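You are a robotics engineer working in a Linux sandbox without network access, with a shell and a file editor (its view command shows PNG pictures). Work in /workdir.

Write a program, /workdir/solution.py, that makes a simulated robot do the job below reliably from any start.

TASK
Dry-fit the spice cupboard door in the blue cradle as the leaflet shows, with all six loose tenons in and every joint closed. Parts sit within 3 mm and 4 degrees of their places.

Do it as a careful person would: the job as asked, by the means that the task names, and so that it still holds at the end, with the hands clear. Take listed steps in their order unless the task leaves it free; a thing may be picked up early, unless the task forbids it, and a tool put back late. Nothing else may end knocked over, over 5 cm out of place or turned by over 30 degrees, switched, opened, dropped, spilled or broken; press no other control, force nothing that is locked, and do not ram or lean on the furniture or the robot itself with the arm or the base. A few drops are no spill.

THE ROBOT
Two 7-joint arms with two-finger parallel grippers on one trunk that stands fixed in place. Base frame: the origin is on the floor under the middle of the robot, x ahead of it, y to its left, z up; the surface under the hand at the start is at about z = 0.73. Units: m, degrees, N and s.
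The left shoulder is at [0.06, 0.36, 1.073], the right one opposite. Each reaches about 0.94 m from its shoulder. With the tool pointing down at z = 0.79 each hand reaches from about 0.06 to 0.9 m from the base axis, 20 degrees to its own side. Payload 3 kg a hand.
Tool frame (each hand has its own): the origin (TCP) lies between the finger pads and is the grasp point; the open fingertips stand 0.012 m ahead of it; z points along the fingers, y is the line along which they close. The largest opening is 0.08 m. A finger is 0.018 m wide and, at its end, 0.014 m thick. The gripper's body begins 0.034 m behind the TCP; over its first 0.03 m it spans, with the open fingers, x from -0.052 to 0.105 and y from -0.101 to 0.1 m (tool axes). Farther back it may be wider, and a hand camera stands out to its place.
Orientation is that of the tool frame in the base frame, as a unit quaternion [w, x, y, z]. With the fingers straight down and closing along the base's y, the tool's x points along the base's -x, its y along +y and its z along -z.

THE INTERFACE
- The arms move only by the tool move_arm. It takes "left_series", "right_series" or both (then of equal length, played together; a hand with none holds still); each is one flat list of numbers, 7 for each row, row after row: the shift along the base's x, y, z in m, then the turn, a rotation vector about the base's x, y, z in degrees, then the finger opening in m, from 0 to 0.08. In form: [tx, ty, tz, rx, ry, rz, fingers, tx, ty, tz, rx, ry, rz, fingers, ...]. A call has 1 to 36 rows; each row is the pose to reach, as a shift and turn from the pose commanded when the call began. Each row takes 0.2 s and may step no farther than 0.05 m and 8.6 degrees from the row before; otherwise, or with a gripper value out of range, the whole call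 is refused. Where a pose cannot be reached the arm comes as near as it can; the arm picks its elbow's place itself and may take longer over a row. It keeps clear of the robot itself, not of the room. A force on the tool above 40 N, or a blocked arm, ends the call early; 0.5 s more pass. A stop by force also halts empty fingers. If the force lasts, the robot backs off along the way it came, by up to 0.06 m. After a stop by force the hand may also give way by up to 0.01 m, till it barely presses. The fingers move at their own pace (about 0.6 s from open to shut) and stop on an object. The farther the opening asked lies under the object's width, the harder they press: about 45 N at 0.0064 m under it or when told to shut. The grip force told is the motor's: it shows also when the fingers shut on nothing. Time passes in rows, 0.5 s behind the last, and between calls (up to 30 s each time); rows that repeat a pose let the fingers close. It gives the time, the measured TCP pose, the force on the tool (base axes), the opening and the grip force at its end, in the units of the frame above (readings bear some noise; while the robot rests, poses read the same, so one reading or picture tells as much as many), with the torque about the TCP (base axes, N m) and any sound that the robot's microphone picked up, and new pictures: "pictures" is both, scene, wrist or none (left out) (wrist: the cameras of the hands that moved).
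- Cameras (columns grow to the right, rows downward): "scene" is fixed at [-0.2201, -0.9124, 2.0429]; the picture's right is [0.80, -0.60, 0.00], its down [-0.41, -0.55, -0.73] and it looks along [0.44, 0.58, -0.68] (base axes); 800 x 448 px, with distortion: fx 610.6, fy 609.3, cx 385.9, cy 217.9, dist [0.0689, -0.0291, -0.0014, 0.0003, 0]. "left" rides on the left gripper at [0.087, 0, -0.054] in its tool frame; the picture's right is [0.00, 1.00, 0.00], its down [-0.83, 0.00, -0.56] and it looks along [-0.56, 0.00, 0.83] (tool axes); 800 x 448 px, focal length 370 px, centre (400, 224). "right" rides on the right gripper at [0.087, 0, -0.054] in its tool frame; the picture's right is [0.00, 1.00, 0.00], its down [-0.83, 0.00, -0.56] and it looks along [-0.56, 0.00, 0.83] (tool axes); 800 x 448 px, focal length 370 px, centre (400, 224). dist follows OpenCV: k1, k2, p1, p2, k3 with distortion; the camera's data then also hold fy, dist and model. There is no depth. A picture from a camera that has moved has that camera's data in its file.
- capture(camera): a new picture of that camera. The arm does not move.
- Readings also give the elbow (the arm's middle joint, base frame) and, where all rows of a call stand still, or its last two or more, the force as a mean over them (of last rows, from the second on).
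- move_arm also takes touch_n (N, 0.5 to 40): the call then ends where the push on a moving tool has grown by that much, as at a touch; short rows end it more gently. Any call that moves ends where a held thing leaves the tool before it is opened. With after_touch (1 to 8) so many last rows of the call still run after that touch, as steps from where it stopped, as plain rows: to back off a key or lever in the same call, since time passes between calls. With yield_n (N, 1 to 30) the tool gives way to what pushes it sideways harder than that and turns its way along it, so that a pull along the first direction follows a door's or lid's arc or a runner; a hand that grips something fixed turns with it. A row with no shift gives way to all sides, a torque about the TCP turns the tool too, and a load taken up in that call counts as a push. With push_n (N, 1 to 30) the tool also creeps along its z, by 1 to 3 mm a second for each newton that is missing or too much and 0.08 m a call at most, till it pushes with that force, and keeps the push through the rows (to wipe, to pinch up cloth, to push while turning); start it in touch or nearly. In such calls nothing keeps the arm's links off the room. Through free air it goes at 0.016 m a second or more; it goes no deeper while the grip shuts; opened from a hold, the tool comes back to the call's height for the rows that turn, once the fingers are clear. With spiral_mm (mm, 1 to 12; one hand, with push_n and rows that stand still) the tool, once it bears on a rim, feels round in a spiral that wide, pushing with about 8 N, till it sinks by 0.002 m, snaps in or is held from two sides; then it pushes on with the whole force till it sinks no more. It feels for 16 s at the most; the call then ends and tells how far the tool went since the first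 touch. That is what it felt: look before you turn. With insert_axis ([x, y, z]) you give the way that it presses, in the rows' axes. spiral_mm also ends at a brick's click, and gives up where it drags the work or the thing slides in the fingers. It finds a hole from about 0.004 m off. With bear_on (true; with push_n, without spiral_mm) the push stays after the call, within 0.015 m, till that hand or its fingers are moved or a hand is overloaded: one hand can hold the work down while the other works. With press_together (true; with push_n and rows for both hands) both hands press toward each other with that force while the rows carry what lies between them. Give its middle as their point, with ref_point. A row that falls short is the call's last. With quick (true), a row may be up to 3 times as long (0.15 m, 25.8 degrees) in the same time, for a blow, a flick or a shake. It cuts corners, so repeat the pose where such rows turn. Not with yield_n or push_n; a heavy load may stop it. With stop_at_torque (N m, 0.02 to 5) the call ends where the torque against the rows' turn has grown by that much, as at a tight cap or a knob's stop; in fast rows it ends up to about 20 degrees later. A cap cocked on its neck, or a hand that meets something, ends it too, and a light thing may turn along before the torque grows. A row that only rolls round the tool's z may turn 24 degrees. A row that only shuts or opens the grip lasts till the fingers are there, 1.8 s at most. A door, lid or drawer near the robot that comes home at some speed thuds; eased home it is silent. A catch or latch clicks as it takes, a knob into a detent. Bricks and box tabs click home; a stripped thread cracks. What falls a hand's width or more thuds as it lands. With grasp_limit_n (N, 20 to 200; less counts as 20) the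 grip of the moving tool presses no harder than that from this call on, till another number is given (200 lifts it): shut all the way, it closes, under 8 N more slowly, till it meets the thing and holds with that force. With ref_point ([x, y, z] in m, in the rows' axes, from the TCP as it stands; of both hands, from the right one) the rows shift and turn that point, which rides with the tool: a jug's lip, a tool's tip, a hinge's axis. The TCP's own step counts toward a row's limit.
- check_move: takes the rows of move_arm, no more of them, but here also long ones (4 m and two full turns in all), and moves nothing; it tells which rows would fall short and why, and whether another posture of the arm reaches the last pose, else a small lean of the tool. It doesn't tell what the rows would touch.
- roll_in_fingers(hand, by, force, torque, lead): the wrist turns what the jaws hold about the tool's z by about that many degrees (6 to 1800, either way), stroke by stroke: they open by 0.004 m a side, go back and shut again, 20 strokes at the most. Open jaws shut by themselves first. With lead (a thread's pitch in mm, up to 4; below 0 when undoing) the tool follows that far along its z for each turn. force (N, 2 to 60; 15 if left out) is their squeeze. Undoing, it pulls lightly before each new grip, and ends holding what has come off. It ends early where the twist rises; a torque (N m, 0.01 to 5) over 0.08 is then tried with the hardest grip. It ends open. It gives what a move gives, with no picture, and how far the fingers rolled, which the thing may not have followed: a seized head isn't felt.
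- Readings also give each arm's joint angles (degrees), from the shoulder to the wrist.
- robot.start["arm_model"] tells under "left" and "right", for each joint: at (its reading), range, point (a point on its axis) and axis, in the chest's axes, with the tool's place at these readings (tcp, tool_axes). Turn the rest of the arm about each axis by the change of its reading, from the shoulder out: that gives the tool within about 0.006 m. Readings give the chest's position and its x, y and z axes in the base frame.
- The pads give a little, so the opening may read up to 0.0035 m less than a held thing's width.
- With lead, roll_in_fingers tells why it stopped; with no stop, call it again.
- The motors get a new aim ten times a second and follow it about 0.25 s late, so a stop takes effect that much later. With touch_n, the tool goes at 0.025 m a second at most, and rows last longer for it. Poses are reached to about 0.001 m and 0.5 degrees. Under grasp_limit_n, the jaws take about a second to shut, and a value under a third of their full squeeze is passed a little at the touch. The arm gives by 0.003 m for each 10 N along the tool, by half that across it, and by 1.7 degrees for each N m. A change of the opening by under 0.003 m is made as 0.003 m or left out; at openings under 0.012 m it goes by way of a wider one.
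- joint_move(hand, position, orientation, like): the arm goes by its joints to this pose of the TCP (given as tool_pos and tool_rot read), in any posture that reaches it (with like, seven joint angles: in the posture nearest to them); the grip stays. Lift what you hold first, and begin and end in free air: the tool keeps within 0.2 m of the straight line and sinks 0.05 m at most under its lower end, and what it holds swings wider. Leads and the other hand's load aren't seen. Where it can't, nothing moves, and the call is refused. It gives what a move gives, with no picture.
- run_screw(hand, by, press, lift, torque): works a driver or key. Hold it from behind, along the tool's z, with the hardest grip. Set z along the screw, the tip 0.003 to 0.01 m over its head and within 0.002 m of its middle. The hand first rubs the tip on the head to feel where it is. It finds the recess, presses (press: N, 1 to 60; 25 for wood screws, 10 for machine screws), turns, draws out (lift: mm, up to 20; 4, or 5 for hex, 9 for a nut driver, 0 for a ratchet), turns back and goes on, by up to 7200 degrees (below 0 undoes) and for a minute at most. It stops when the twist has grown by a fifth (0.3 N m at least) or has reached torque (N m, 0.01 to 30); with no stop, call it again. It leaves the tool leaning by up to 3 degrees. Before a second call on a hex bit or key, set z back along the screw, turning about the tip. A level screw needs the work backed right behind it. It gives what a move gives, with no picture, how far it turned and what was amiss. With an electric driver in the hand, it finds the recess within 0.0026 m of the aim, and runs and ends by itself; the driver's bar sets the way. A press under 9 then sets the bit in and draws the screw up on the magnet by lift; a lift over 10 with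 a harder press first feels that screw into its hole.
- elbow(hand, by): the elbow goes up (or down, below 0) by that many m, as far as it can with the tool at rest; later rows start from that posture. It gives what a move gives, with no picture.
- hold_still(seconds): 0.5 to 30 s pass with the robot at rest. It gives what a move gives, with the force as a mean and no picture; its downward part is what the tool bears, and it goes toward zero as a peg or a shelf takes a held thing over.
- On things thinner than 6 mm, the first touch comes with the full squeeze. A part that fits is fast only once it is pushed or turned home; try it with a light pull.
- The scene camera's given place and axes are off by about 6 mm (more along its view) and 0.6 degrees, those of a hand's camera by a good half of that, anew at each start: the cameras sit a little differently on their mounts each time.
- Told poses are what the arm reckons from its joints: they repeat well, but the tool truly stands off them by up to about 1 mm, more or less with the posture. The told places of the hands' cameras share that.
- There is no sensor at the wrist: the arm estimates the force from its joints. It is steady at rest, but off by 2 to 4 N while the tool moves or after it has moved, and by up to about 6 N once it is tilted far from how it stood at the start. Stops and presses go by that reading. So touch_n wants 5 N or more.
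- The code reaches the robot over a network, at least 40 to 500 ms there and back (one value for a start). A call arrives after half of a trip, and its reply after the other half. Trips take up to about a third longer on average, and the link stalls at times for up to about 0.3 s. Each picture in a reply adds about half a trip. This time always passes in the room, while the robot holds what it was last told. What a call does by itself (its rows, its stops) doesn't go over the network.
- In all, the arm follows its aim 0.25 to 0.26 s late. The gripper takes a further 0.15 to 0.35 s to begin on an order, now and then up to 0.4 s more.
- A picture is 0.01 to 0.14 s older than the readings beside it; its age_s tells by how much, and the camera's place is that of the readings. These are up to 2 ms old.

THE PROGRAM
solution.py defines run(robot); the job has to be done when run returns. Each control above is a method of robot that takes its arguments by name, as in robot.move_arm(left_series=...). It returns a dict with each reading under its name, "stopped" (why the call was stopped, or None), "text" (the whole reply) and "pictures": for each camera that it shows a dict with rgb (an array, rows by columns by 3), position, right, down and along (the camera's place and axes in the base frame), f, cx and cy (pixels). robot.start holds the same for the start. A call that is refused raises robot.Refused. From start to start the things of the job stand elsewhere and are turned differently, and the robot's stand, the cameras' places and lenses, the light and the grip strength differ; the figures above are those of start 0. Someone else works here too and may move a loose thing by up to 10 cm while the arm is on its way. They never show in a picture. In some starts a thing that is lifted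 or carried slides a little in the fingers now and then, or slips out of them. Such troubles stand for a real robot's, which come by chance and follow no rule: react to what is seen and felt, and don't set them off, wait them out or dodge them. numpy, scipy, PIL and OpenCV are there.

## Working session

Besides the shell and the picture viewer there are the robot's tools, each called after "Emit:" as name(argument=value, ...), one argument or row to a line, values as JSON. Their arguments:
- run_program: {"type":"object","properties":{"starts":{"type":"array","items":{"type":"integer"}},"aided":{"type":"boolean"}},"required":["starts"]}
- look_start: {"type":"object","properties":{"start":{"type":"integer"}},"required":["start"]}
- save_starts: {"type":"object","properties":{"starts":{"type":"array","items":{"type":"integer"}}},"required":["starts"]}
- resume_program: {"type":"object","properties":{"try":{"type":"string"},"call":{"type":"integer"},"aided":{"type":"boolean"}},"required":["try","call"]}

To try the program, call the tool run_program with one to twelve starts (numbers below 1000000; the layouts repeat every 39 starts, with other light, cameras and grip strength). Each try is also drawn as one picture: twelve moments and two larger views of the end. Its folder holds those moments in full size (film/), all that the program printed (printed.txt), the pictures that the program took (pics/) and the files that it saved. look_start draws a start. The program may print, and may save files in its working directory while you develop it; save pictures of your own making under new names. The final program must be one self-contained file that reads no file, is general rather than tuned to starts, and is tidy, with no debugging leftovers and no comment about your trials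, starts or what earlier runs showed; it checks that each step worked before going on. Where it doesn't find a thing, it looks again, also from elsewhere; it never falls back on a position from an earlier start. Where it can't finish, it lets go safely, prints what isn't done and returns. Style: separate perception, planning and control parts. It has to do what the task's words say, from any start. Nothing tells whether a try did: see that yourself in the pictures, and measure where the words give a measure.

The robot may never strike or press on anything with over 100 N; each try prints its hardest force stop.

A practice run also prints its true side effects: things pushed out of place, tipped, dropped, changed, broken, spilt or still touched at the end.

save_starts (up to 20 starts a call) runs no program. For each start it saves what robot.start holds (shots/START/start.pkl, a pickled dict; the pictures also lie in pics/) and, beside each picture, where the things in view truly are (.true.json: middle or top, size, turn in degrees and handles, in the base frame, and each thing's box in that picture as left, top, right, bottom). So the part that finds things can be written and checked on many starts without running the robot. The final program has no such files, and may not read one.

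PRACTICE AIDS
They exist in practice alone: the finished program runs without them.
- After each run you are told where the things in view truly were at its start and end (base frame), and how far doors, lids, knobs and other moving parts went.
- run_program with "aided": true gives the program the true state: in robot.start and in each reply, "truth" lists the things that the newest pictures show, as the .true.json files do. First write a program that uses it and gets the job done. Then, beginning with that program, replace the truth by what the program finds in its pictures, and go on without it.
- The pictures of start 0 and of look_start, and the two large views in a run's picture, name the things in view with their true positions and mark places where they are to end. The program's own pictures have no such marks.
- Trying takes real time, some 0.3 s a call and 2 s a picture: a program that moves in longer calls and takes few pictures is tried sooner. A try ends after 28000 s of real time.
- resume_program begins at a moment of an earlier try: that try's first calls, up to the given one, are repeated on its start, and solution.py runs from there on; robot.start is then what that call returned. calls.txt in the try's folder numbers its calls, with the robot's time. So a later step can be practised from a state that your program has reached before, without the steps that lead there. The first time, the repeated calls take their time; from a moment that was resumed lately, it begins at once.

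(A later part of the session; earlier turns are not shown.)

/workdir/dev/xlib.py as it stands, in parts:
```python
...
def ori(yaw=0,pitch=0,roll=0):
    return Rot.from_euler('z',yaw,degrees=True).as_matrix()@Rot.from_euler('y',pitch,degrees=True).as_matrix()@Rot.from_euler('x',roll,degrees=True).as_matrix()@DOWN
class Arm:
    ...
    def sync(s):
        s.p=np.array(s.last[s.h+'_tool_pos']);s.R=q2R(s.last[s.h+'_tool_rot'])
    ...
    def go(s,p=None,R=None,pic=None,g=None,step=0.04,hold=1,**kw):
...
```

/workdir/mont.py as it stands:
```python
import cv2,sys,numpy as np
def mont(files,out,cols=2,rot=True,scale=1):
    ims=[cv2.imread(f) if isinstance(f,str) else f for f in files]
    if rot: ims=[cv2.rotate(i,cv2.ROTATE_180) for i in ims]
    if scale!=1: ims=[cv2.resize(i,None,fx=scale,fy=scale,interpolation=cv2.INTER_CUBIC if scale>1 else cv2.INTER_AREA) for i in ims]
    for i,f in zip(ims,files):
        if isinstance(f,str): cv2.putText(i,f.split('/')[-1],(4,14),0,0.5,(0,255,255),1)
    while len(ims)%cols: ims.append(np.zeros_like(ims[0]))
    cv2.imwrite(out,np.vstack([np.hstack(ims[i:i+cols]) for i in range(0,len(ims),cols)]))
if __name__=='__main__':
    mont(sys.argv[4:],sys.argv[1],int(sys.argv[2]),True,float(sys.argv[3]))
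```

```bash
cd /workdir; grep -v "^    \[\]" runs/007_start19/printed.txt | head -44 | cut -c1-140; P=runs/007_start19/pics; ls $P/*.png | tail -16 | xargs -n1 basename | tr '\n' ' '; python3 mont.py v/a.png 2 1 $(ls $P/*_left.png | tail -8 | head -6)
```

```text
r [0.6366, -0.1288, 0.8287] err [ 0.6  0.2 -1.3] F [-2.5, 0.2, 9.9] gap 0.0  149.4
r [0.6378, -0.1286, 0.828] err [ 1.2  0.2 -0.7] F [-5.2, -2.7, 21.0] gap 0.0  151.8
r [0.6383, -0.1286, 0.8271] err [ 0.5  0.  -0.9] F [-6.2, -2.9, 29.2] gap 0.0  154.3
     T loose tenon [0.635, 0.153, 0.795] -90.0 0 [0.775, 0.815]
     T loose tenon [0.635, 0.012, 0.797] -90.0 0 [0.777, 0.817]
     T loose tenon [0.636, -0.129, 0.795] -90.0 2 [0.775, 0.815]
r [0.6374, 0.0117, 0.8293] err [ 1.4 -0.3 -0.7] F [-1.7, -1.2, 9.8] gap 0.0  161.7
r [0.6387, 0.0118, 0.8285] err [ 1.3  0.1 -0.8] F [-2.9, -3.7, 19.6] gap 0.0  164.1
r [0.6391, 0.0119, 0.8271] err [ 0.4  0.1 -1.4] F [-6.9, -6.0, 29.0] gap 0.0  166.5
     T loose tenon [0.635, 0.153, 0.795] -90.0 0 [0.775, 0.815]
     T loose tenon [0.636, 0.012, 0.795] -90.0 2 [0.775, 0.815]
     T loose tenon [0.636, -0.129, 0.795] -90.0 2 [0.775, 0.815]
r [0.6361, 0.1537, 0.8272] err [ 0.1  0.7 -2.8] F [-1.5, -1.0, 10.1] gap 0.0  173.8
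r [0.6369, 0.1536, 0.8271] err [ 0.8 -0.1 -0.1] F [-2.7, -4.1, 19.2] gap 0.0  176.2
r [0.6374, 0.154, 0.8269] err [ 0.5  0.4 -0.2] F [-6.8, -8.2, 30.5] gap 0.0  178.6
     T loose tenon [0.636, 0.153, 0.795] -90.0 0 [0.775, 0.815]
     T loose tenon [0.636, 0.012, 0.795] -90.0 2 [0.775, 0.815]
     T loose tenon [0.636, -0.129, 0.795] -90.0 2 [0.775, 0.815]
     T end rail [0.636, -0.13, 0.9] -90.0 0 [0.837, 0.963]
l [0.6355, -0.1288, 0.9302] err [ 0.   0.2 -0.8] F [1.2, 0.7, -0.3] gap 0.02  202.5
l [0.6355, -0.1289, 0.927] err [0.  0.1 0. ] F [1.2, 0.2, 0.4] gap 0.02  203.5
l [0.6357, -0.1289, 0.9222] err [ 0.2  0.1 -0.8] F [1.8, 1.4, -0.2] gap 0.02  204.5
l [0.6357, -0.129, 0.9189] err [ 0.2 -0.  -0.1] F [1.6, 0.8, 0.1] gap 0.02  205.5
l [0.6356, -0.1291, 0.9144] err [ 0.1 -0.1 -0.6] F [1.2, 1.3, -0.5] gap 0.02  206.5
l [0.6355, -0.129, 0.9109] err [ 0.  -0.  -0.1] F [0.8, 1.0, -0.1] gap 0.02  207.5
l [0.6363, -0.1294, 0.9079] err [ 0.8 -0.4 -3.1] F [-0.6, 2.9, 19.1] gap 0.02  209.9
l [0.6376, -0.13, 0.9079] err [ 1.3 -0.6  0. ] F [-1.8, 5.4, 27.9] gap 0.02  212.4
     T grooved stile [0.635, 0.01, 0.773] -90.0 0 [0.751, 0.796]
     T end rail [0.636, -0.131, 0.858] -90.0 0 [0.796, 0.921]
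     T loose tenon [0.635, 0.152, 0.795] -90.0 0 [0.775, 0.815]
     T loose tenon [0.636, 0.011, 0.795] -90.0 2 [0.775, 0.815]
     T loose tenon [0.636, -0.131, 0.795] -90.0 2 [0.775, 0.815]
     T twin groove rail [0.635, 0.012, 0.9] 90.0 0 [0.837, 0.962]
     T end rail [0.636, -0.131, 0.858] -90.0 0 [0.796, 0.921]
l [0.6354, 0.0115, 0.9314] err [-0.1 -0.5  0.4] F [0.3, 0.1, 0.3] gap 0.02  235.3
l [0.6349, 0.012, 0.9272] err [-0.6  0.   0.2] F [0.1, -0.9, 0.2] gap 0.02  236.3
l [0.6351, 0.0114, 0.9229] err [-0.4 -0.6 -0.1] F [0.5, -1.7, -0.3] gap 0.02  237.3
l [0.6352, 0.0114, 0.9192] err [-0.3 -0.6  0.2] F [0.4, -1.4, -0.2] gap 0.02  238.4
l [0.6354, 0.0116, 0.9153] err [-0.1 -0.4  0.3] F [0.9, -0.9, -0.3] gap 0.02  239.4
l [0.6354, 0.0115, 0.9116] err [-0.1 -0.5  0.6] F [0.2, -0.8, -0.1] gap 0.02  240.4
l [0.6364, 0.011, 0.9087] err [ 0.9 -1.  -2.3] F [-2.9, 1.4, 19.5] gap 0.02  242.8
l [0.637, 0.0111, 0.9085] err [ 0.6  0.1 -0.2] F [-4.1, 3.0, 29.1] gap 0.02  245.2
     T grooved stile [0.636, 0.01, 0.773] -90.0 0 [0.751, 0.796]
     T twin groove rail [0.636, 0.011, 0.858] 90.0 0 [0.796, 0.921]
161_right.png 170_right.png 180_right.png 186_left.png 190_left.png 195_left.png 208_left.png 212_left.png 217_left.png 221_left.png 234_left.png 239_left.png 243_left.png 248_left.png 261_left.png 
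```

View /workdir/v/a.png

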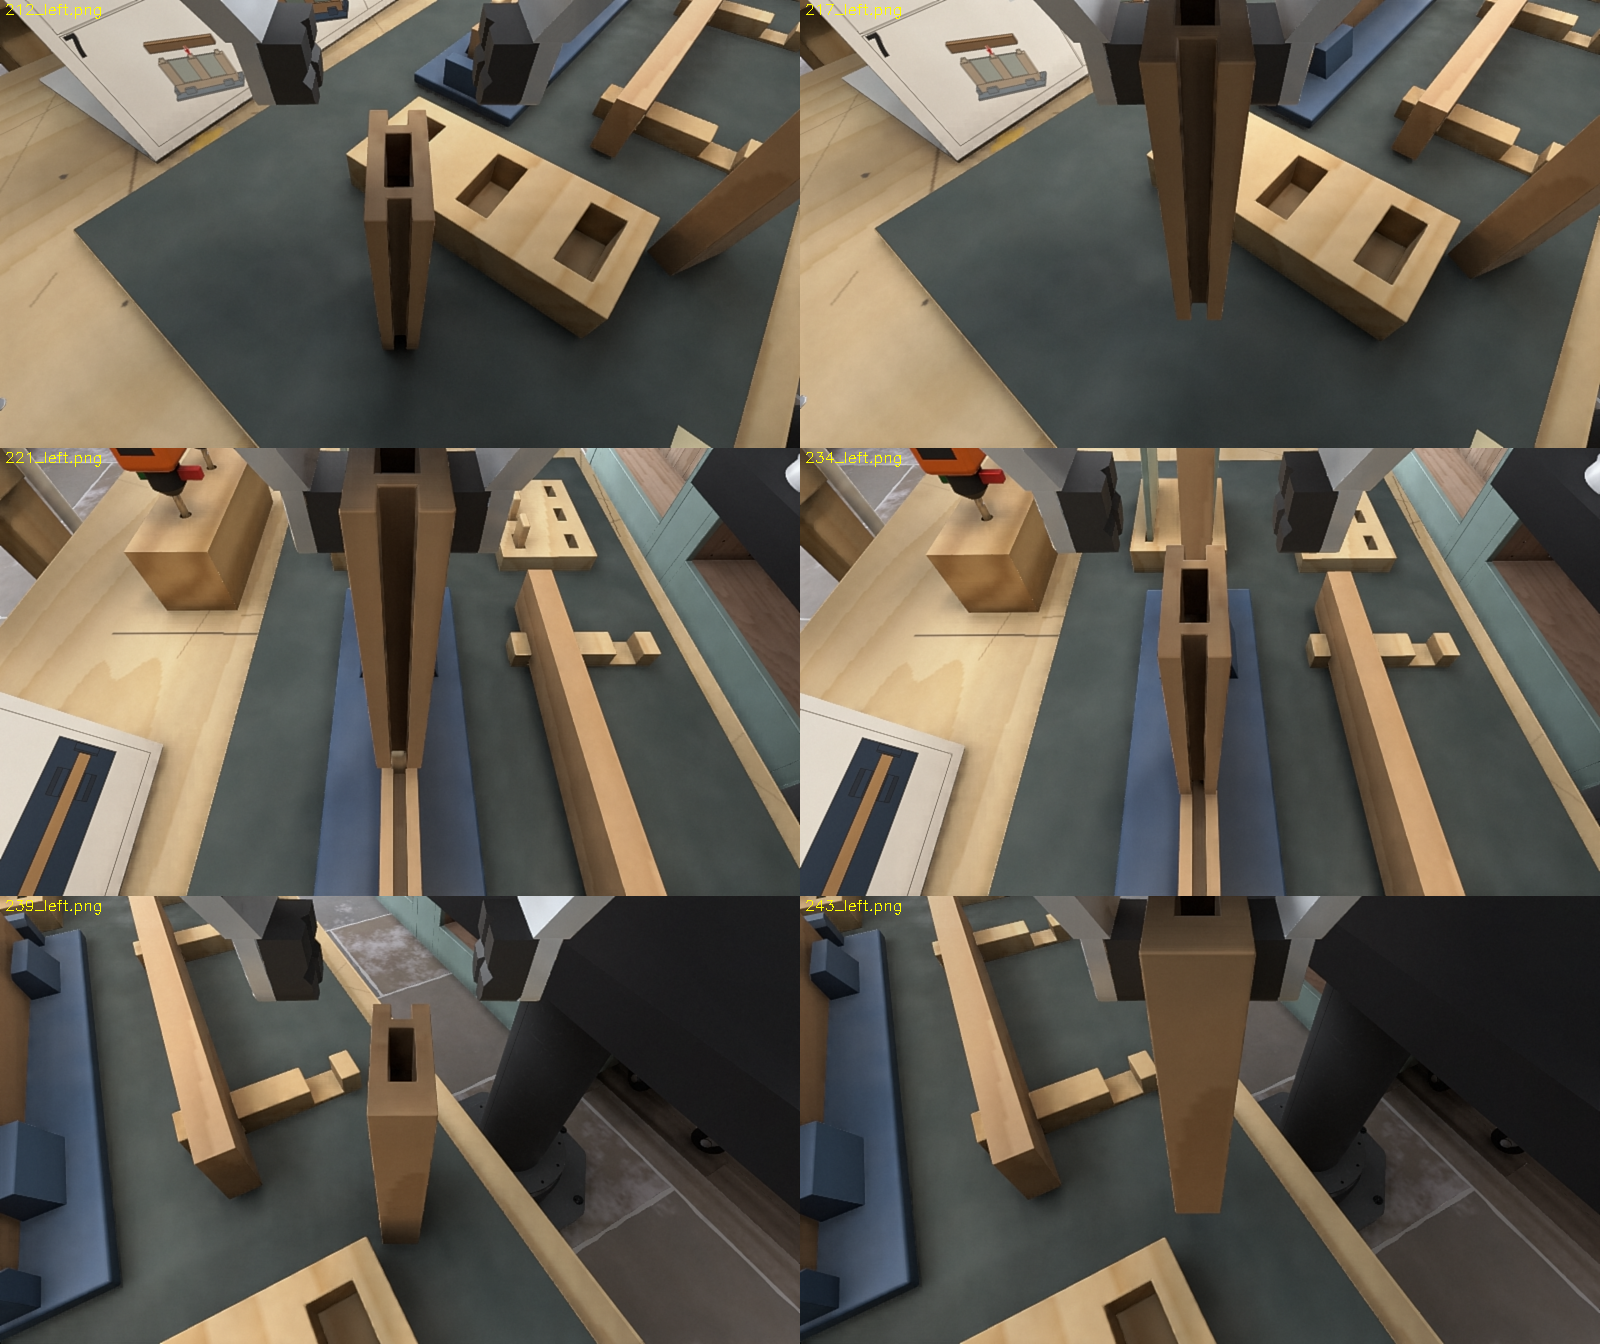

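```bash
cd /workdir; tail -1 runs/007_start19/calls.txt
cat > solution.py <<'EOF'
import sys; sys.path.insert(0,'/workdir/dev')
from xlib import *
def tr(l,names):
    for t in l.get('truth',[]):
        if any(n in t['name'] for n in names) and 'size' in t and abs(t['centre'][0]-0.635)<0.01 and t['centre'][2]>0.85: print('     T',t['name'],t['centre'],t['yaw'],t['tilt'],t['foot_top_z'])
def run(robot):
    cx,cy=0.635,0.01
    L=Arm(robot,'left');R=Arm(robot,'right'); out=[]
    L.g=0.04;R.g=0.0
    def snap(a,n):
        l=robot.capture(camera=a.h); out.append(l); tr(l,n)
    def down(a,zs):
        s=''
        for z in zs:
            l=a.go([a.p[0],a.p[1],z],step=0.005,hold=0); s+=' %.1f:%s'%(l[a.h+'_tool_pos'][2]*1000,l[a.h+'_contact_force'])
            if l[a.h+'_contact_force'][2]>25: break
        print(s)
    for px,sy in ((-0.015,0.0705),(0.045,-0.0705)):
        R.go([cx+px,cy-0.29,1.0],ori(90),g=0.03)
        R.go([cx+px,cy-0.29,0.92]); snap(R,[])
        R.go([cx+px,cy-0.29,0.872]); R.go(g=0,hold=0)
        R.go([cx+px,cy-0.29,0.92]); snap(R,[])
        R.go([cx+px,cy-0.29,1.08]); R.go([cx+0.0005,cy+sy+0.001,1.08]); snap(R,['panel'])
        R.go([cx+0.0005,cy+sy+0.001,1.055]); snap(R,['panel'])
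        down(R,[1.049,1.045,1.04,1.02,0.98,0.94,0.928,0.924,0.92,0.917,0.914])
        R.go(g=0.02,hold=0); R.go(R.p+[0,0,0.06]); snap(R,['panel','rail'])
    for ty,sy in ((-0.245,0.142),(-0.292,0.001),(-0.339,-0.141)):
        R.go([R.p[0],R.p[1],1.0]); R.go([cx-0.125,cy+ty,1.0],g=0.025)
        R.go([cx-0.125,cy+ty,0.778]); R.go(g=0,hold=0)
        R.go([cx-0.125,cy+ty,1.0]); R.go([cx+0.0005,cy+sy,1.0]); R.go([cx+0.0005,cy+sy,0.97]); snap(R,[])
        down(R,[0.954,0.950,0.946,0.942,0.938,0.934,0.93,0.926,0.922])
        R.go(hold=8,push_n=30)
        R.go(g=0.02,hold=0); R.go(R.p+[0,0,0.05]); R.sync(); R.go(None,ori(90)); snap(R,['tenon'])
    R.go([R.p[0],R.p[1],1.02]); R.go([0.45,-0.35,1.08])
    L.go([cx-0.12,cy,1.05],ori(-90)); L.go([cx-0.12,cy,0.9]); snap(L,[])
    L.go([cx-0.12,cy,0.775]); L.go(g=0,hold=0); L.go([cx-0.12,cy,1.02]); L.go([cx+0.0005,cy+0.001,1.02]); snap(L,['stile'])
    L.go([cx+0.0005,cy+0.001,0.98]); snap(L,['stile'])
    down(L,[0.972,0.969,0.966,0.963,0.96,0.957,0.954,0.951,0.948])
    L.go(hold=8,push_n=30)
    L.go(g=0.04,hold=0); L.go(L.p+[0,0,0.06]); snap(L,['stile'])
    L.go([0.45,0.0,1.05],ori(0)); snap(L,['stile','rail','panel'])
    L.go([0.45,0.0,0.95],ori(0,-30)); snap(L,[])
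    pickle.dump(out,open('explore.pkl','wb'))
EOF
```

```text
226 283.6 s move_arm
```

Emit:
resume_program(
  try="runs/007_start19",
  call=226,
  aided=true,
)

```text
start 19: the program ran to its end; ended at 459 s after 143 calls; force stops 0; side effects: none; picture: runs/008_start19/film.png
truly, at the start (base frame, m): grooved stile middle [0.445, 0.01, 0.765], turned -90.0 degrees; grooved stile middle [0.515, 0.01, 0.765], turned -90.0 degrees; end rail middle [0.437, 0.222, 0.801], turned -118.0 degrees; twin groove rail middle [0.556, 0.371, 0.801], turned 130.0 degrees; end rail middle [0.51, 0.204, 0.801], turned -177.0 degrees; painted door panel middle [0.622, -0.28, 0.812], turned -90.0 degrees; painted door panel middle [0.682, -0.28, 0.812], turned -90.0 degrees; loose tenon middle [0.455, -0.235, 0.763], turned -90.0 degrees; loose tenon middle [0.455, -0.282, 0.763], turned -90.0 degrees; loose tenon middle [0.455, -0.329, 0.763], turned -90.0 degrees; loose tenon middle [0.51, -0.235, 0.763], turned -90.0 degrees; loose tenon middle [0.51, -0.282, 0.763], turned -90.0 degrees; loose tenon middle [0.51, -0.329, 0.763], turned -90.0 degrees; cross screwdriver middle [0.83, -0.301, 0.831], turned -90.0 degrees; door cradle middle [0.635, 0.01, 0.757], turned -90.0 degrees; electric cross screwdriver middle [0.829, -0.217, 0.889], turned -90.0 degrees
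truly, at the end (base frame, m): grooved stile middle [0.636, 0.011, 0.773], turned -90.0 degrees; grooved stile middle [0.776, -0.005, 0.747], turned -92.0 degrees; end rail middle [0.636, 0.154, 0.859], turned -90.0 degrees; twin groove rail middle [0.635, 0.015, 0.86], turned 88.0 degrees; end rail middle [0.634, -0.221, 0.795], turned 90.0 degrees; painted door panel middle [0.636, 0.086, 0.857], turned -90.0 degrees; painted door panel middle [0.632, -0.067, 0.869], turned -93.0 degrees; loose tenon middle [0.636, -0.13, 0.795], turned -90.0 degrees; loose tenon middle [0.636, 0.154, 0.92], turned -90.0 degrees; loose tenon middle [0.635, 0.018, 0.921], turned -92.0 degrees; loose tenon middle [0.717, -0.13, 0.743], turned -10.0 degrees; door kit board middle [0.575, 0.01, 0.75], turned -90.0 degrees; door cradle middle [0.635, 0.01, 0.757], turned -90.0 degrees; electric cross screwdriver middle [0.829, -0.217, 0.889], turned -90.0 degrees; way bar (green end pushed in: it drives in; red: o middle [0.825, -0.217, 0.838], slid to 0.005 (shut -0.005, open 0.005); cross screwdriver middle [0.831, -0.301, 0.831], turned -90.0 degrees
truly, parts that move: electric cross screwdriver shaft turns from 0 (shut) to 360 (open) degrees: 0 at the start, 0 to 0 on the way, 0 at the end; way bar (green end pushed in: it drives in; red: o slides from -5 (shut) to 5 (open) mm: 5 at the start, 5 to 5 on the way, 5 at the end
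0.857] -90.0 0 [0.788, 0.926]
     T painted door panel [0.635, -0.059, 0.995] -90.0 0 [0.926, 1.064]
 1050.3:[0.2, 1.6, 3.6] 1049.7:[-0.7, 2.3, 9.4] 1049.3:[-0.3, 5.4, 15.8] 1021.5:[-0.7, 1.2, 3.2] 982.5:[-0.4, 5.7, 4.7] 940.0:[0.2, -0.1, -0.6] 928.1:[-1.0, -1.1, -0.2] 924.2:[-0.1, -0.1, -0.6] 920.0:[-0.4, 0.2, -0.8] 918.5:[-0.3, 1.9, 4.0] 918.1:[-0.4, 2.4, 6.9]
     T end rail [0.635, 0.153, 0.858] -90.0 0 [0.796, 0.921]
     T twin groove rail [0.636, 0.012, 0.859] 90.0 1 [0.796, 0.922]
     T painted door panel [0.635, 0.085, 0.857] -90.0 0 [0.788, 0.926]
     T painted door panel [0.636, -0.085, 0.873] -90.0 37 [0.787, 0.96]
 954.0:[-0.3, 1.0, -0.4] 951.1:[-1.3, 1.0, 2.2] 949.6:[-1.4, -0.2, 6.4] 948.6:[-1.0, -1.4, 9.6] 946.6:[-0.8, -0.6, 12.4] 945.2:[-1.2, -0.4, 17.4] 942.0:[-1.9, -0.4, 18.4] 937.8:[-1.1, -0.9, 18.2] 935.2:[-1.5, 0.7, 18.4]
r [0.6375, 0.1533, 0.9341] err [ 2.   1.3 12.1] F [-2.3, -0.3, 29.6] gap 0.0073  366.7
    []
     T loose tenon [0.636, 0.153, 0.92] -90.0 1 [0.9, 0.94]
 954.1:[-0.2, -0.2, 1.3] 950.7:[-0.1, 0.2, 3.1] 948.5:[0.3, 0.0, 5.7] 948.1:[-0.1, -1.3, 10.7] 945.3:[-0.6, 0.1, 13.2] 942.6:[-1.4, 0.3, 15.0] 939.3:[-0.8, 0.0, 14.8] 934.7:[-1.4, 0.2, 15.8] 934.6:[-1.8, -0.7, 22.3]
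r [0.6381, 0.0122, 0.934] err [ 2.6  1.2 12. ] F [-1.2, -2.9, 29.1] gap 0.0073  395.0
    []
     T loose tenon [0.636, 0.153, 0.92] -90.0 1 [0.9, 0.94]
     T loose tenon [0.636, 0.013, 0.92] -90.0 1 [0.9, 0.94]
 954.1:[0.9, -0.7, -0.7] 950.0:[-0.4, 0.0, -0.8] 946.1:[-1.4, -0.7, 1.8] 942.6:[0.0, -1.3, 3.5] 940.7:[-0.6, -2.5, 7.9] 938.3:[-1.6, -4.5, 8.8] 936.6:[-1.2, -6.7, 13.6] 934.7:[-0.8, -9.7, 17.5] 932.8:[-0.6, -11.0, 21.9]
r [0.6382, -0.1291, 0.9035] err [  2.7   1.9 -18.5] F [-2.0, -1.1, 26.4] gap 0.0073  422.5
    []
     T loose tenon [0.636, 0.156, 0.92] -90.0 1 [0.9, 0.941]
     T loose tenon [0.636, 0.02, 0.921] -91.0 4 [0.901, 0.942]
     T grooved stile [0.636, 0.012, 1.01] -90.0 180 [0.987, 1.033]
     T grooved stile [0.636, 0.012, 0.971] -90.0 179 [0.946, 0.995]
 977.2:[1.6, -0.3, 7.5] 977.0:[1.1, -1.1, 12.5] 976.8:[0.9, -1.3, 17.5] 976.6:[0.4, -0.7, 22.4] 976.5:[0.3, -0.1, 27.2]
l [0.6369, 0.0088, 0.9763] err [ 1.4 -2.2 16.3] F [0.2, -1.1, 26.9] gap 0.02  450.6
    []
     T end rail [0.636, 0.154, 0.859] -90.0 0 [0.796, 0.921]
     T twin groove rail [0.635, 0.015, 0.86] 88.0 3 [0.796, 0.923]
     T painted door panel [0.636, 0.086, 0.857] -90.0 0 [0.788, 0.926]
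     T painted door panel [0.632, -0.067, 0.869] -93.0 16 [0.788, 0.95]
```

```bash
cd /workdir; head -8 runs/008_start19/printed.txt | cut -c1-340; P=runs/008_start19/pics; ls $P/*.png | tail -22 | xargs -n1 basename | tr '\n' ' '; python3 mont.py v/a.png 2 1 $(ls $P/*_right.png | tail -16 | head -10 | sed -n '1p;2p;4p;5p;9p;10p')
```

```text
     T painted door panel [0.635, 0.082, 1.02] -90.0 0 [0.951, 1.089]
     T painted door panel [0.635, 0.081, 0.995] -90.0 0 [0.926, 1.064]
 1049.2:[-0.7, 0.3, 0.3] 1045.1:[0.1, 0.8, -0.7] 1039.9:[0.0, 2.2, 0.6] 1020.1:[0.5, 0.3, 0.2] 980.1:[0.0, 0.6, 1.1] 939.6:[-0.4, 0.8, -0.1] 927.6:[0.0, 0.2, 0.1] 923.9:[0.2, 1.1, 0.1] 919.7:[-0.2, 0.4, 1.0] 917.1:[0.4, 0.4, -1.4] 916.9:[-0.2, -0.3, 2.5]
     T end rail [0.636, 0.152, 0.858] -91.0 0 [0.796, 0.921]
     T twin groove rail [0.636, 0.011, 0.858] 91.0 0 [0.796, 0.921]
     T end rail [0.636, -0.131, 0.858] -90.0 0 [0.796, 0.921]
     T painted door panel [0.635, 0.082, 0.857] -90.0 0 [0.788, 0.926]
     T painted door panel [0.635, 0.082, 0.857] -90.0 0 [0.788, 0.926]
267_right.png 271_right.png 275_right.png 277_right.png 292_right.png 295_right.png 299_right.png 302_right.png 304_right.png 319_right.png 328_right.png 343_right.png 351_right.png 366_right.png 375_right.png 389_right.png 395_left.png 400_left.png 402_left.png 412_left.png 414_left.png 416_left.png 
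```

View /workdir/v/a.png

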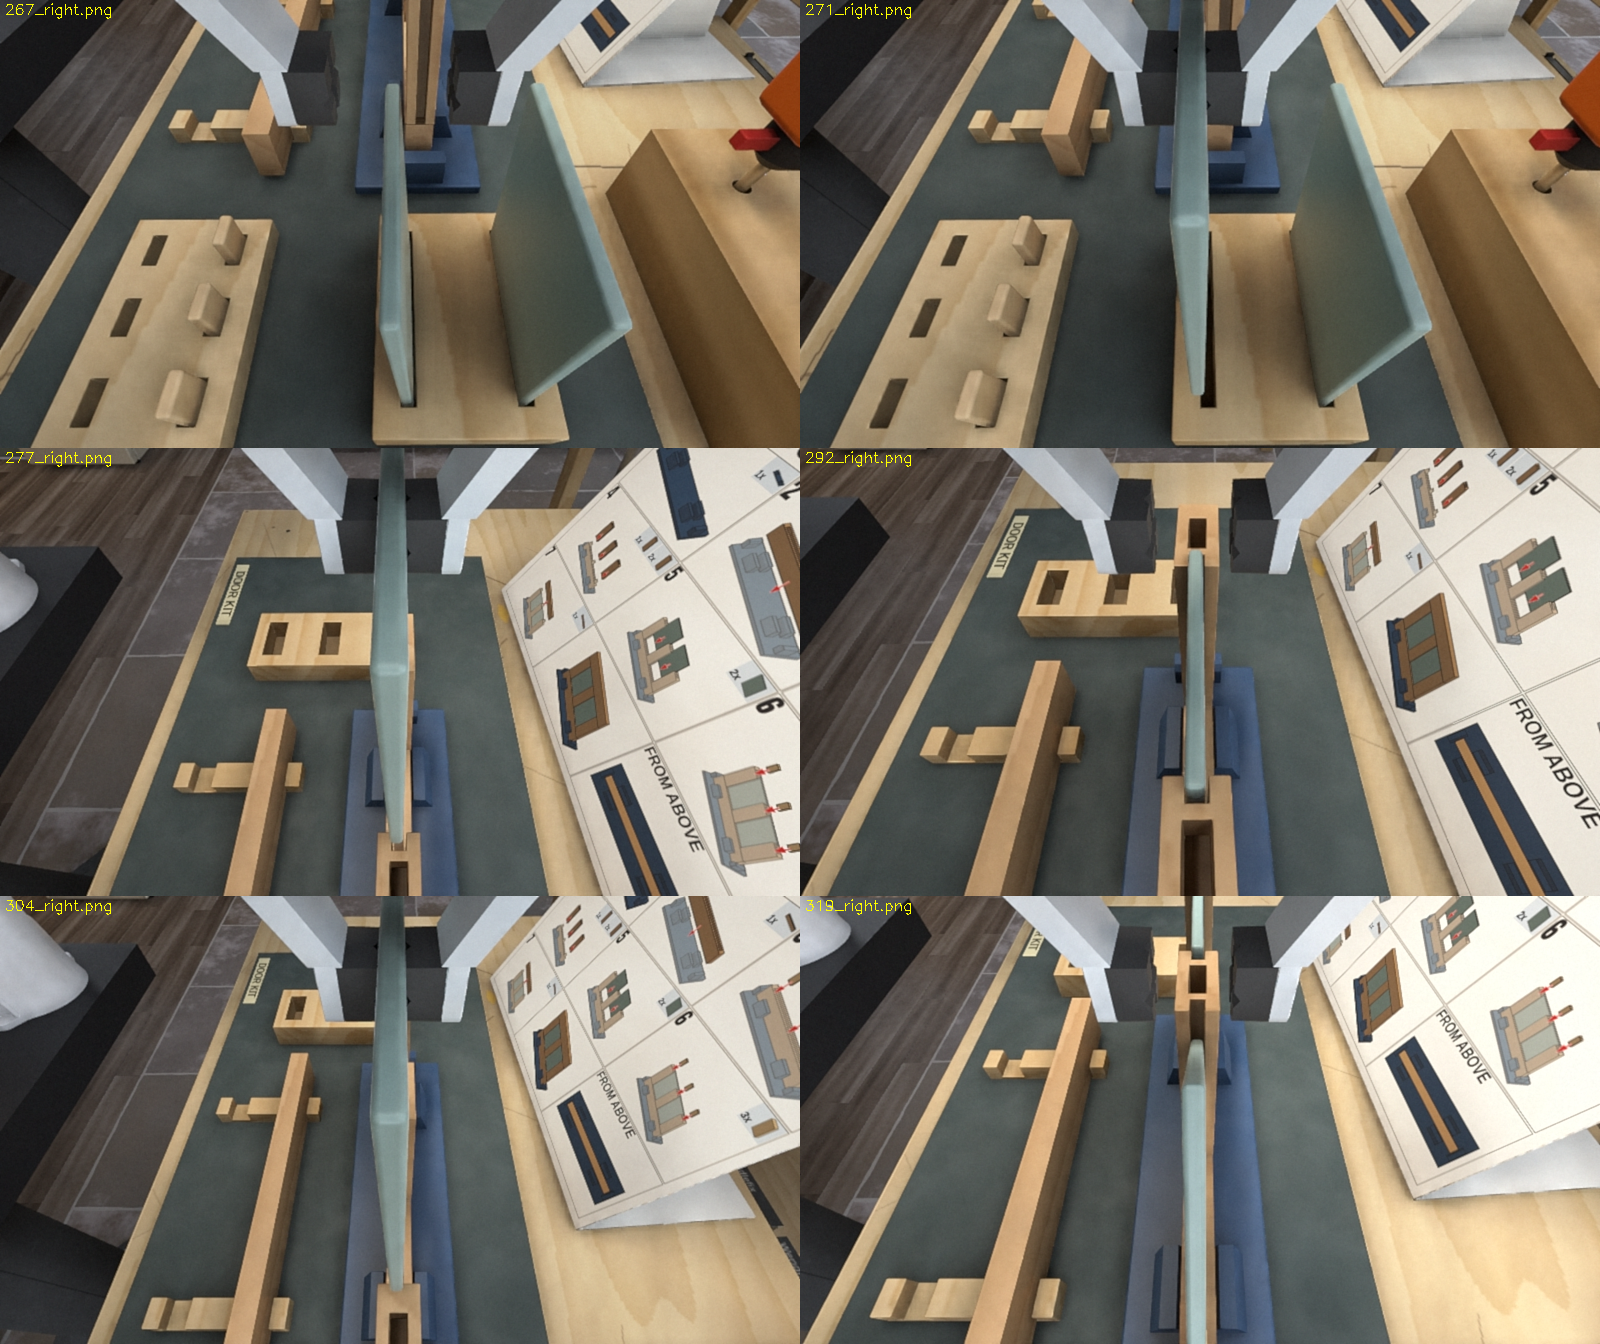

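```bash
cd /workdir; 
cat > solution.py <<'EOF'
import sys; sys.path.insert(0,'/workdir/dev')
from xlib import *
def tr(l,names):
    for t in l.get('truth',[]):
        if any(n in t['name'] for n in names) and 'size' in t and abs(t['centre'][0]-0.635)<0.01 and t['centre'][2]>0.85: print('     T',t['name'],t['centre'],t['yaw'],t['tilt'],t['foot_top_z'])
def run(robot):
    cx,cy=0.635,0.01
    L=Arm(robot,'left');R=Arm(robot,'right'); out=[]
    L.g=0.04;R.g=0.025
    def snap(a,n):
        l=robot.capture(camera=a.h); out.append(l); tr(l,n)
    def down(a,zs):
        s=''
        for z in zs:
            l=a.go([a.p[0],a.p[1],z],step=0.005,hold=0); s+=' %.1f:%s'%(l[a.h+'_tool_pos'][2]*1000,l[a.h+'_contact_force'])
            if l[a.h+'_contact_force'][2]>25: break
        print(s)
    R.go([0.45,-0.35,1.08],ori(90))
    for (x,y,gy,sy) in ((0.51,0.204,3,-0.141),(0.556,0.371,-50,0),(0.437,0.222,-118,0.141)):
        L.go([x,y,1.0],ori(gy),g=0.04)
        L.go([x,y,0.852]); L.go(g=0,hold=0)
        L.go([x,y,1.07]); L.go([cx,cy+sy+0.002,1.07],ori(-90))
        L.go([cx+0.0005,cy+sy+0.002,0.95])
        down(L,[0.915,0.911,0.908,0.904,0.9,0.896])
        L.go(g=0.04,hold=0); L.go([L.p[0],L.p[1],1.07])
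    L.go([0.45,0.4,1.08])
    for px,sy in ((-0.015,0.0705),(0.045,-0.0705)):
        R.go([cx+px,cy-0.29,1.0],ori(90),g=0.03)
        R.go([cx+px,cy-0.29,0.872]); R.go(g=0,hold=0)
        R.go([cx+px,cy-0.29,1.08]); R.go([cx+0.0005,cy+sy+0.001,1.08])
        R.go([cx+0.0005,cy+sy+0.001,1.055])
        down(R,[1.045,0.92,0.915])
        R.go(g=0.02,hold=0); R.go(R.p+[0,0,0.06]); snap(R,['panel','rail'])
    for ty,sy in ((-0.245,0.142),(-0.292,0.001),(-0.339,-0.141)):
        R.go([R.p[0],R.p[1],1.0]); R.go([cx-0.125,cy+ty,1.0],g=0.025)
        R.go([cx-0.125,cy+ty,0.778]); R.go(g=0,hold=0)
        R.go([cx-0.125,cy+ty,1.0]); R.go([cx+0.0005,cy+sy,1.0]); R.go([cx+0.0005,cy+sy,0.96])
        down(R,[0.95,0.93,0.922])
        R.go(g=0.02,hold=0); R.go(R.p+[0,0,0.06]); snap(R,['tenon'])
    R.go([R.p[0],R.p[1],1.02]); R.go([0.45,-0.35,1.08])
    L.go([cx-0.12,cy,1.05],ori(-90)); L.go([cx-0.12,cy,0.9])
    L.go([cx-0.12,cy,0.775]); L.go(g=0,hold=0); L.go([cx-0.12,cy,1.02]); L.go([cx+0.0005,cy+0.001,1.02])
    L.go([cx+0.0005,cy+0.001,0.98]); snap(L,['stile'])
    down(L,[0.972,0.969,0.966,0.963,0.96,0.957,0.954,0.951,0.948,0.945,0.942])
    L.go(g=0.04,hold=0); L.go(L.p+[0,0,0.06]); snap(L,['stile'])
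    L.go([0.45,0.0,1.05],ori(0)); snap(L,['stile','rail','panel'])
    L.go([0.5,0.0,0.95],ori(0,-30)); snap(L,[])
    pickle.dump(out,open('explore.pkl','wb'))
EOF
```

```text
(no output)
```

Emit:
resume_program(
  try="runs/006_start19",
  call=126,
  aided=true,
)

```text
start 19: the program ran to its end; ended at 352 s after 135 calls; force stops 0; side effects: none; picture: runs/009_start19/film.png
truly, at the start (base frame, m): grooved stile middle [0.445, 0.01, 0.765], turned -90.0 degrees; grooved stile middle [0.515, 0.01, 0.765], turned -90.0 degrees; end rail middle [0.437, 0.222, 0.801], turned -118.0 degrees; twin groove rail middle [0.556, 0.371, 0.801], turned 130.0 degrees; end rail middle [0.51, 0.204, 0.801], turned -177.0 degrees; painted door panel middle [0.622, -0.28, 0.812], turned -90.0 degrees; painted door panel middle [0.682, -0.28, 0.812], turned -90.0 degrees; loose tenon middle [0.455, -0.235, 0.763], turned -90.0 degrees; loose tenon middle [0.455, -0.282, 0.763], turned -90.0 degrees; loose tenon middle [0.455, -0.329, 0.763], turned -90.0 degrees; loose tenon middle [0.51, -0.235, 0.763], turned -90.0 degrees; loose tenon middle [0.51, -0.282, 0.763], turned -90.0 degrees; loose tenon middle [0.51, -0.329, 0.763], turned -90.0 degrees; cross screwdriver middle [0.83, -0.301, 0.831], turned -90.0 degrees; door cradle middle [0.635, 0.01, 0.757], turned -90.0 degrees; electric cross screwdriver middle [0.829, -0.217, 0.889], turned -90.0 degrees
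truly, at the end (base frame, m): grooved stile middle [0.636, 0.011, 0.773], turned -90.0 degrees; grooved stile middle [0.636, 0.011, 0.943], turned -90.0 degrees; end rail middle [0.636, 0.152, 0.858], turned -91.0 degrees; twin groove rail middle [0.636, 0.012, 0.858], turned 89.0 degrees; end rail middle [0.636, -0.13, 0.858], turned 91.0 degrees; painted door panel middle [0.636, 0.082, 0.857], turned -90.0 degrees; painted door panel middle [0.636, -0.06, 0.857], turned -90.0 degrees; door kit board middle [0.575, 0.01, 0.75], turned -90.0 degrees; door cradle middle [0.635, 0.01, 0.757], turned -90.0 degrees; electric cross screwdriver middle [0.829, -0.217, 0.889], turned -90.0 degrees; way bar (green end pushed in: it drives in; red: o middle [0.824, -0.217, 0.838], slid to 0.005 (shut -0.005, open 0.005); electric cross screwdriver shaft middle [0.83, -0.217, 0.785], turned to 0.0 degrees (shut 0.0, open 360.0); cross screwdriver middle [0.83, -0.301, 0.831], turned -90.0 degrees
truly, parts that move: electric cross screwdriver shaft turns from 0 (shut) to 360 (open) degrees: 0 at the start, 0 to 0 on the way, 0 at the end; way bar (green end pushed in: it drives in; red: o slides from -5 (shut) to 5 (open) mm: 5 at the start, 5 to 5 on the way, 5 at the end
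3, -0.7, 1.1] 908.1:[-0.1, -0.2, 1.8] 908.0:[-1.1, 1.3, 8.3] 908.1:[-2.5, 2.7, 14.7] 908.0:[-2.6, 2.4, 20.6]
 914.8:[-0.5, 0.1, 1.1] 910.4:[-0.5, -0.1, 0.4] 908.2:[-0.5, -0.2, 0.7] 908.2:[-1.7, 1.3, 8.1] 908.0:[-3.0, 2.9, 15.6] 908.0:[-4.9, 4.5, 22.8]
 914.7:[1.0, -0.1, 0.0] 910.4:[0.3, 0.0, -0.9] 908.5:[-0.6, -1.5, 1.7] 908.4:[-1.1, -0.5, 7.7] 908.4:[-3.1, 1.0, 15.6] 908.3:[-3.5, 1.6, 23.2]
 1045.0:[1.0, 0.4, -0.3] 920.4:[0.1, 0.9, 0.7] 917.3:[-1.3, -0.6, 4.6]
     T end rail [0.636, 0.152, 0.858] -91.0 0 [0.796, 0.921]
     T twin groove rail [0.636, 0.012, 0.858] 91.0 0 [0.796, 0.921]
     T end rail [0.636, -0.129, 0.858] 90.0 0 [0.796, 0.921]
     T painted door panel [0.635, 0.082, 0.857] -90.0 0 [0.788, 0.926]
 1044.7:[0.8, 0.4, 0.6] 920.0:[-0.6, 0.1, -0.3] 917.2:[-0.3, 0.1, 4.0]
     T end rail [0.636, 0.152, 0.858] -91.0 0 [0.796, 0.921]
     T twin groove rail [0.636, 0.012, 0.858] 89.0 0 [0.796, 0.921]
     T end rail [0.636, -0.129, 0.858] 91.0 0 [0.796, 0.921]
     T painted door panel [0.635, 0.082, 0.857] -90.0 0 [0.788, 0.926]
     T painted door panel [0.635, -0.059, 0.857] -90.0 0 [0.788, 0.926]
 951.8:[-0.7, -0.5, 3.1] 942.3:[-1.3, 0.3, 17.7] 935.4:[-1.4, 0.1, 18.2]
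     T loose tenon [0.636, 0.153, 0.92] -90.0 1 [0.9, 0.94]
 951.4:[-1.0, 0.3, 2.4] 939.2:[-0.9, 0.4, 16.3] 934.6:[-1.9, -0.4, 22.2]
     T loose tenon [0.636, 0.153, 0.92] -90.0 1 [0.9, 0.94]
     T loose tenon [0.636, 0.012, 0.92] -90.0 1 [0.9, 0.94]
 951.4:[-0.3, 0.7, 2.7] 937.7:[-1.0, 2.3, 13.7] 934.6:[-1.8, 1.8, 23.2]
     T loose tenon [0.636, 0.153, 0.92] -90.0 1 [0.9, 0.94]
     T loose tenon [0.636, 0.012, 0.92] -90.0 1 [0.9, 0.94]
     T loose tenon [0.636, -0.13, 0.92] -90.0 0 [0.9, 0.94]
     T grooved stile [0.635, 0.012, 0.971] -90.0 180 [0.948, 0.994]
 971.6:[1.1, 1.1, -0.5] 969.2:[0.3, 1.0, 0.7] 969.1:[0.0, 1.7, 6.2] 969.1:[-0.4, 2.1, 11.3] 968.8:[-0.2, 2.5, 15.9] 956.8:[1.2, -0.4, -0.5] 953.6:[1.1, -0.7, -1.0] 952.3:[0.8, 0.2, 2.6] 952.3:[0.2, 1.2, 9.0] 952.3:[-0.9, 2.3, 14.6] 952.4:[-1.4, 4.5, 20.2]
     T grooved stile [0.636, 0.011, 0.943] -90.0 180 [0.921, 0.966]
     T grooved stile [0.636, 0.011, 0.943] -90.0 180 [0.921, 0.966]
     T end rail [0.636, 0.152, 0.858] -91.0 0 [0.796, 0.921]
     T twin groove rail [0.636, 0.012, 0.858] 89.0 0 [0.796, 0.921]
     T end rail [0.636, -0.13, 0.858] 91.0 0 [0.796, 0.921]
     T painted door panel [0.636, 0.082, 0.857] -90.0 0 [0.788, 0.926]
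     T painted door panel [0.636, -0.06, 0.857] -90.0 0 [0.788, 0.926]
```

```bash
cd /workdir; P=runs/009_start19/pics; python3 mont.py v/a.png 2 1 $(ls $P/*_left.png | tail -4) $(ls $P/*_right.png | tail -3 | head -2)
```

```text
(no output)
```

View /workdir/v/a.png

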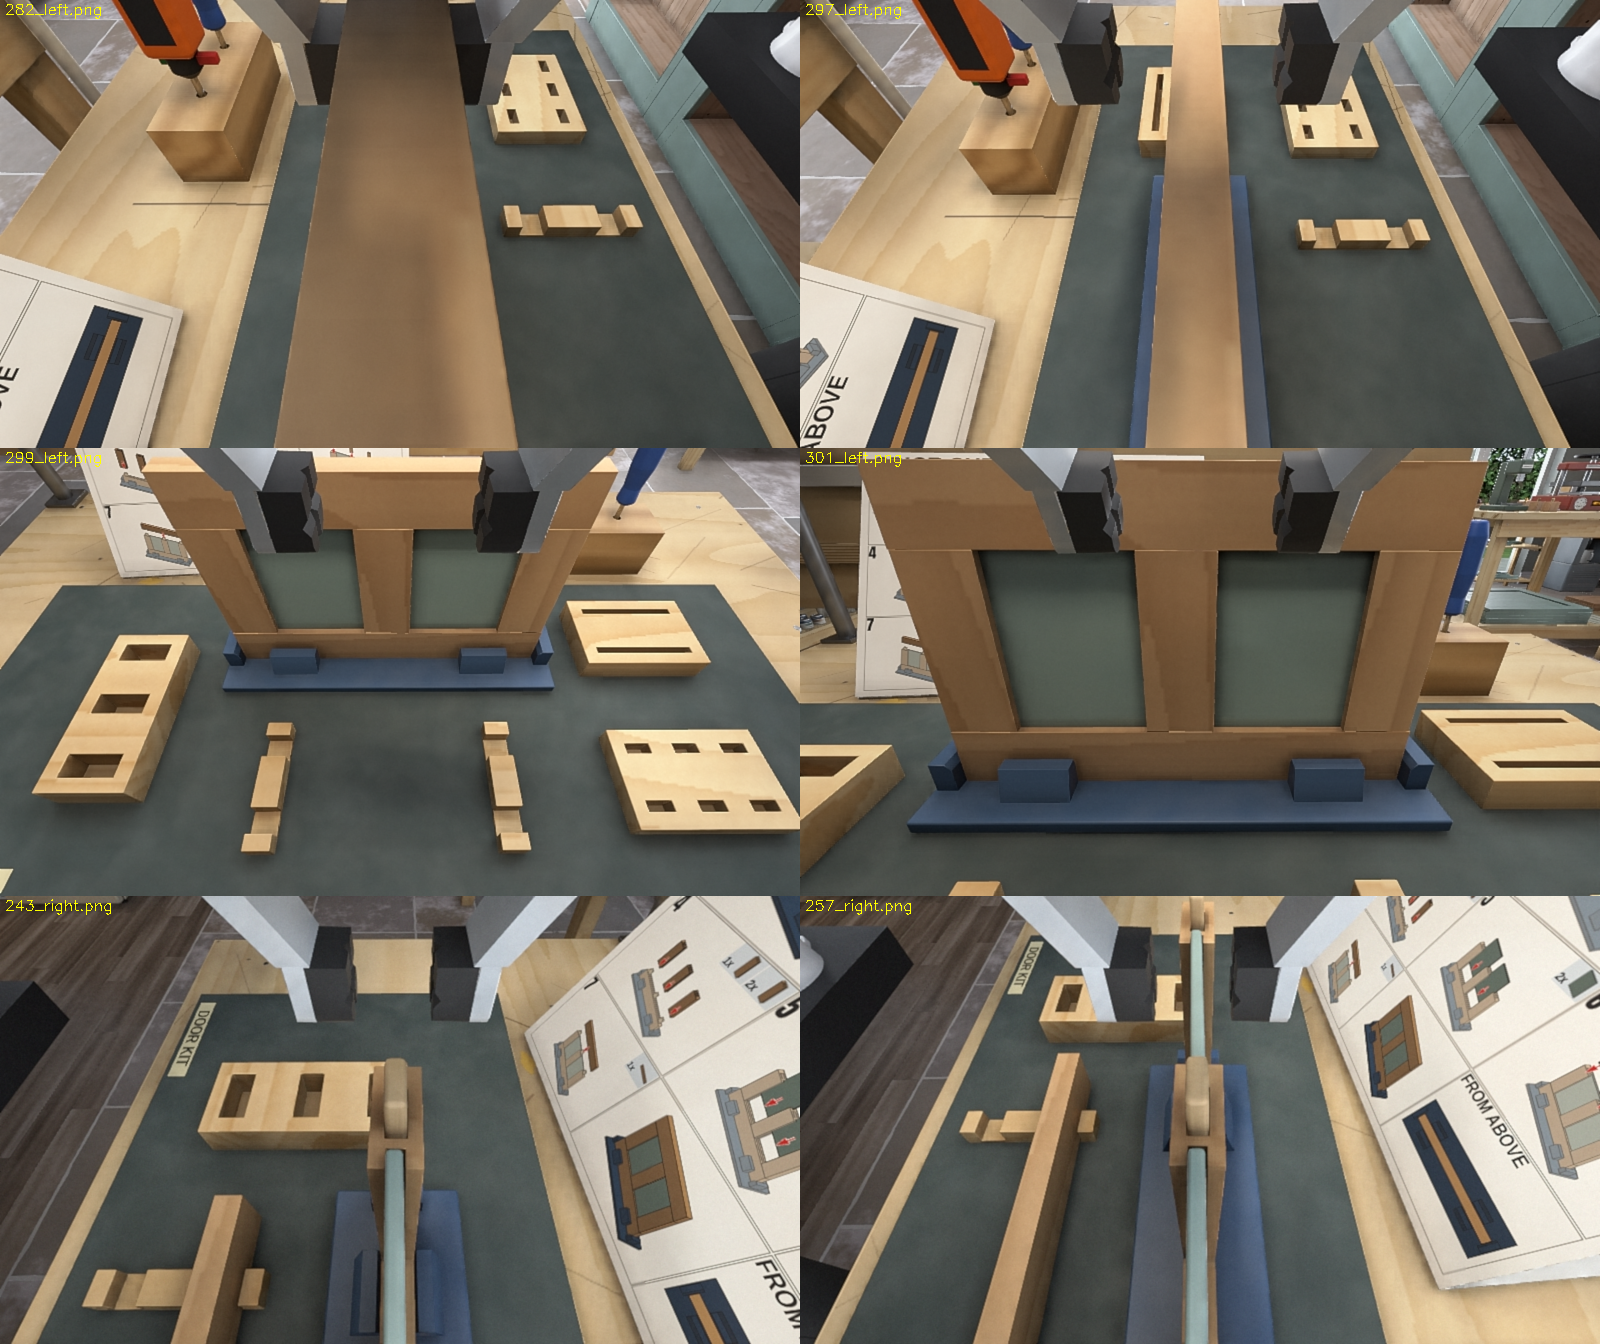

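```bash
cd /workdir; cat > dev/rect.py <<'EOF'
import cv2,json,numpy as np
def load(f):
    c=json.load(open(f.replace('.png','.json'))); im=cv2.imread(f)
    return im,np.array(c['position']),np.array([c['right'],c['down'],c['along']]).T,c['f']
def rect(f,org,z,xr,yr,s=3):
    im,p,R,F=load(f)
    ys=np.arange(yr[1],yr[0],-1/s); xs=np.arange(xr[1],xr[0],-1/s)
    Y,X=np.meshgrid(ys,xs)
    P=np.stack([X/1000+org[0],Y/1000+org[1],np.full_like(X,z)],-1)
    q=(P-p)@R
    o=cv2.remap(im,(399.5+F*q[...,0]/q[...,2]).astype('f4'),(223.5+F*q[...,1]/q[...,2]).astype('f4'),cv2.INTER_CUBIC)
    for y in range(int(np.ceil(yr[0]/20))*20,yr[1],20):
        u=int((yr[1]-y)*s); cv2.line(o,(u,0),(u,o.shape[0]),(255,255,0),1) if y%40==0 else None; cv2.putText(o,str(y),(u-10,12),0,0.35,(0,255,255),1)
    for x in range(int(np.ceil(xr[0]/20))*20,xr[1],20):
        v=int((xr[1]-x)*s); cv2.line(o,(0,v),(o.shape[1],v),(255,255,0),1) if x%40==0 else None; cv2.putText(o,str(x),(0,v+4),0,0.35,(0,255,255),1)
    return o
EOF
python3 -c "
import sys; sys.path.insert(0,'dev')
from rect import *
P='runs/004_start0/pics/';o=(0.685,0.06)
a=rect(P+'008_left.png',o,0.775,(-60,60),(60,320),3)
b=rect(P+'014_left.png',o,0.771,(-220,-100),(60,320),3)
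c=rect(P+'024_right.png',o,0.757,(-215,-95),(-400,-140),3)
d=rect('runs/009_start19/pics/299_left.png',(0.635,0.01),0.765,(-45,75),(-400,-140),3)
e=rect('runs/009_start19/pics/299_left.png',(0.635,0.01),0.757,(-225,-85),(-130,130),3)
f=rect('runs/009_start19/pics/299_left.png',(0.635,0.01),0.771,(-130,10),(100,360),3)
cv2.imwrite('v/a.png',np.vstack([np.hstack([a,d]),np.hstack([b,c]),np.hstack([f,e])]))
"
```

```text
(no output)
```

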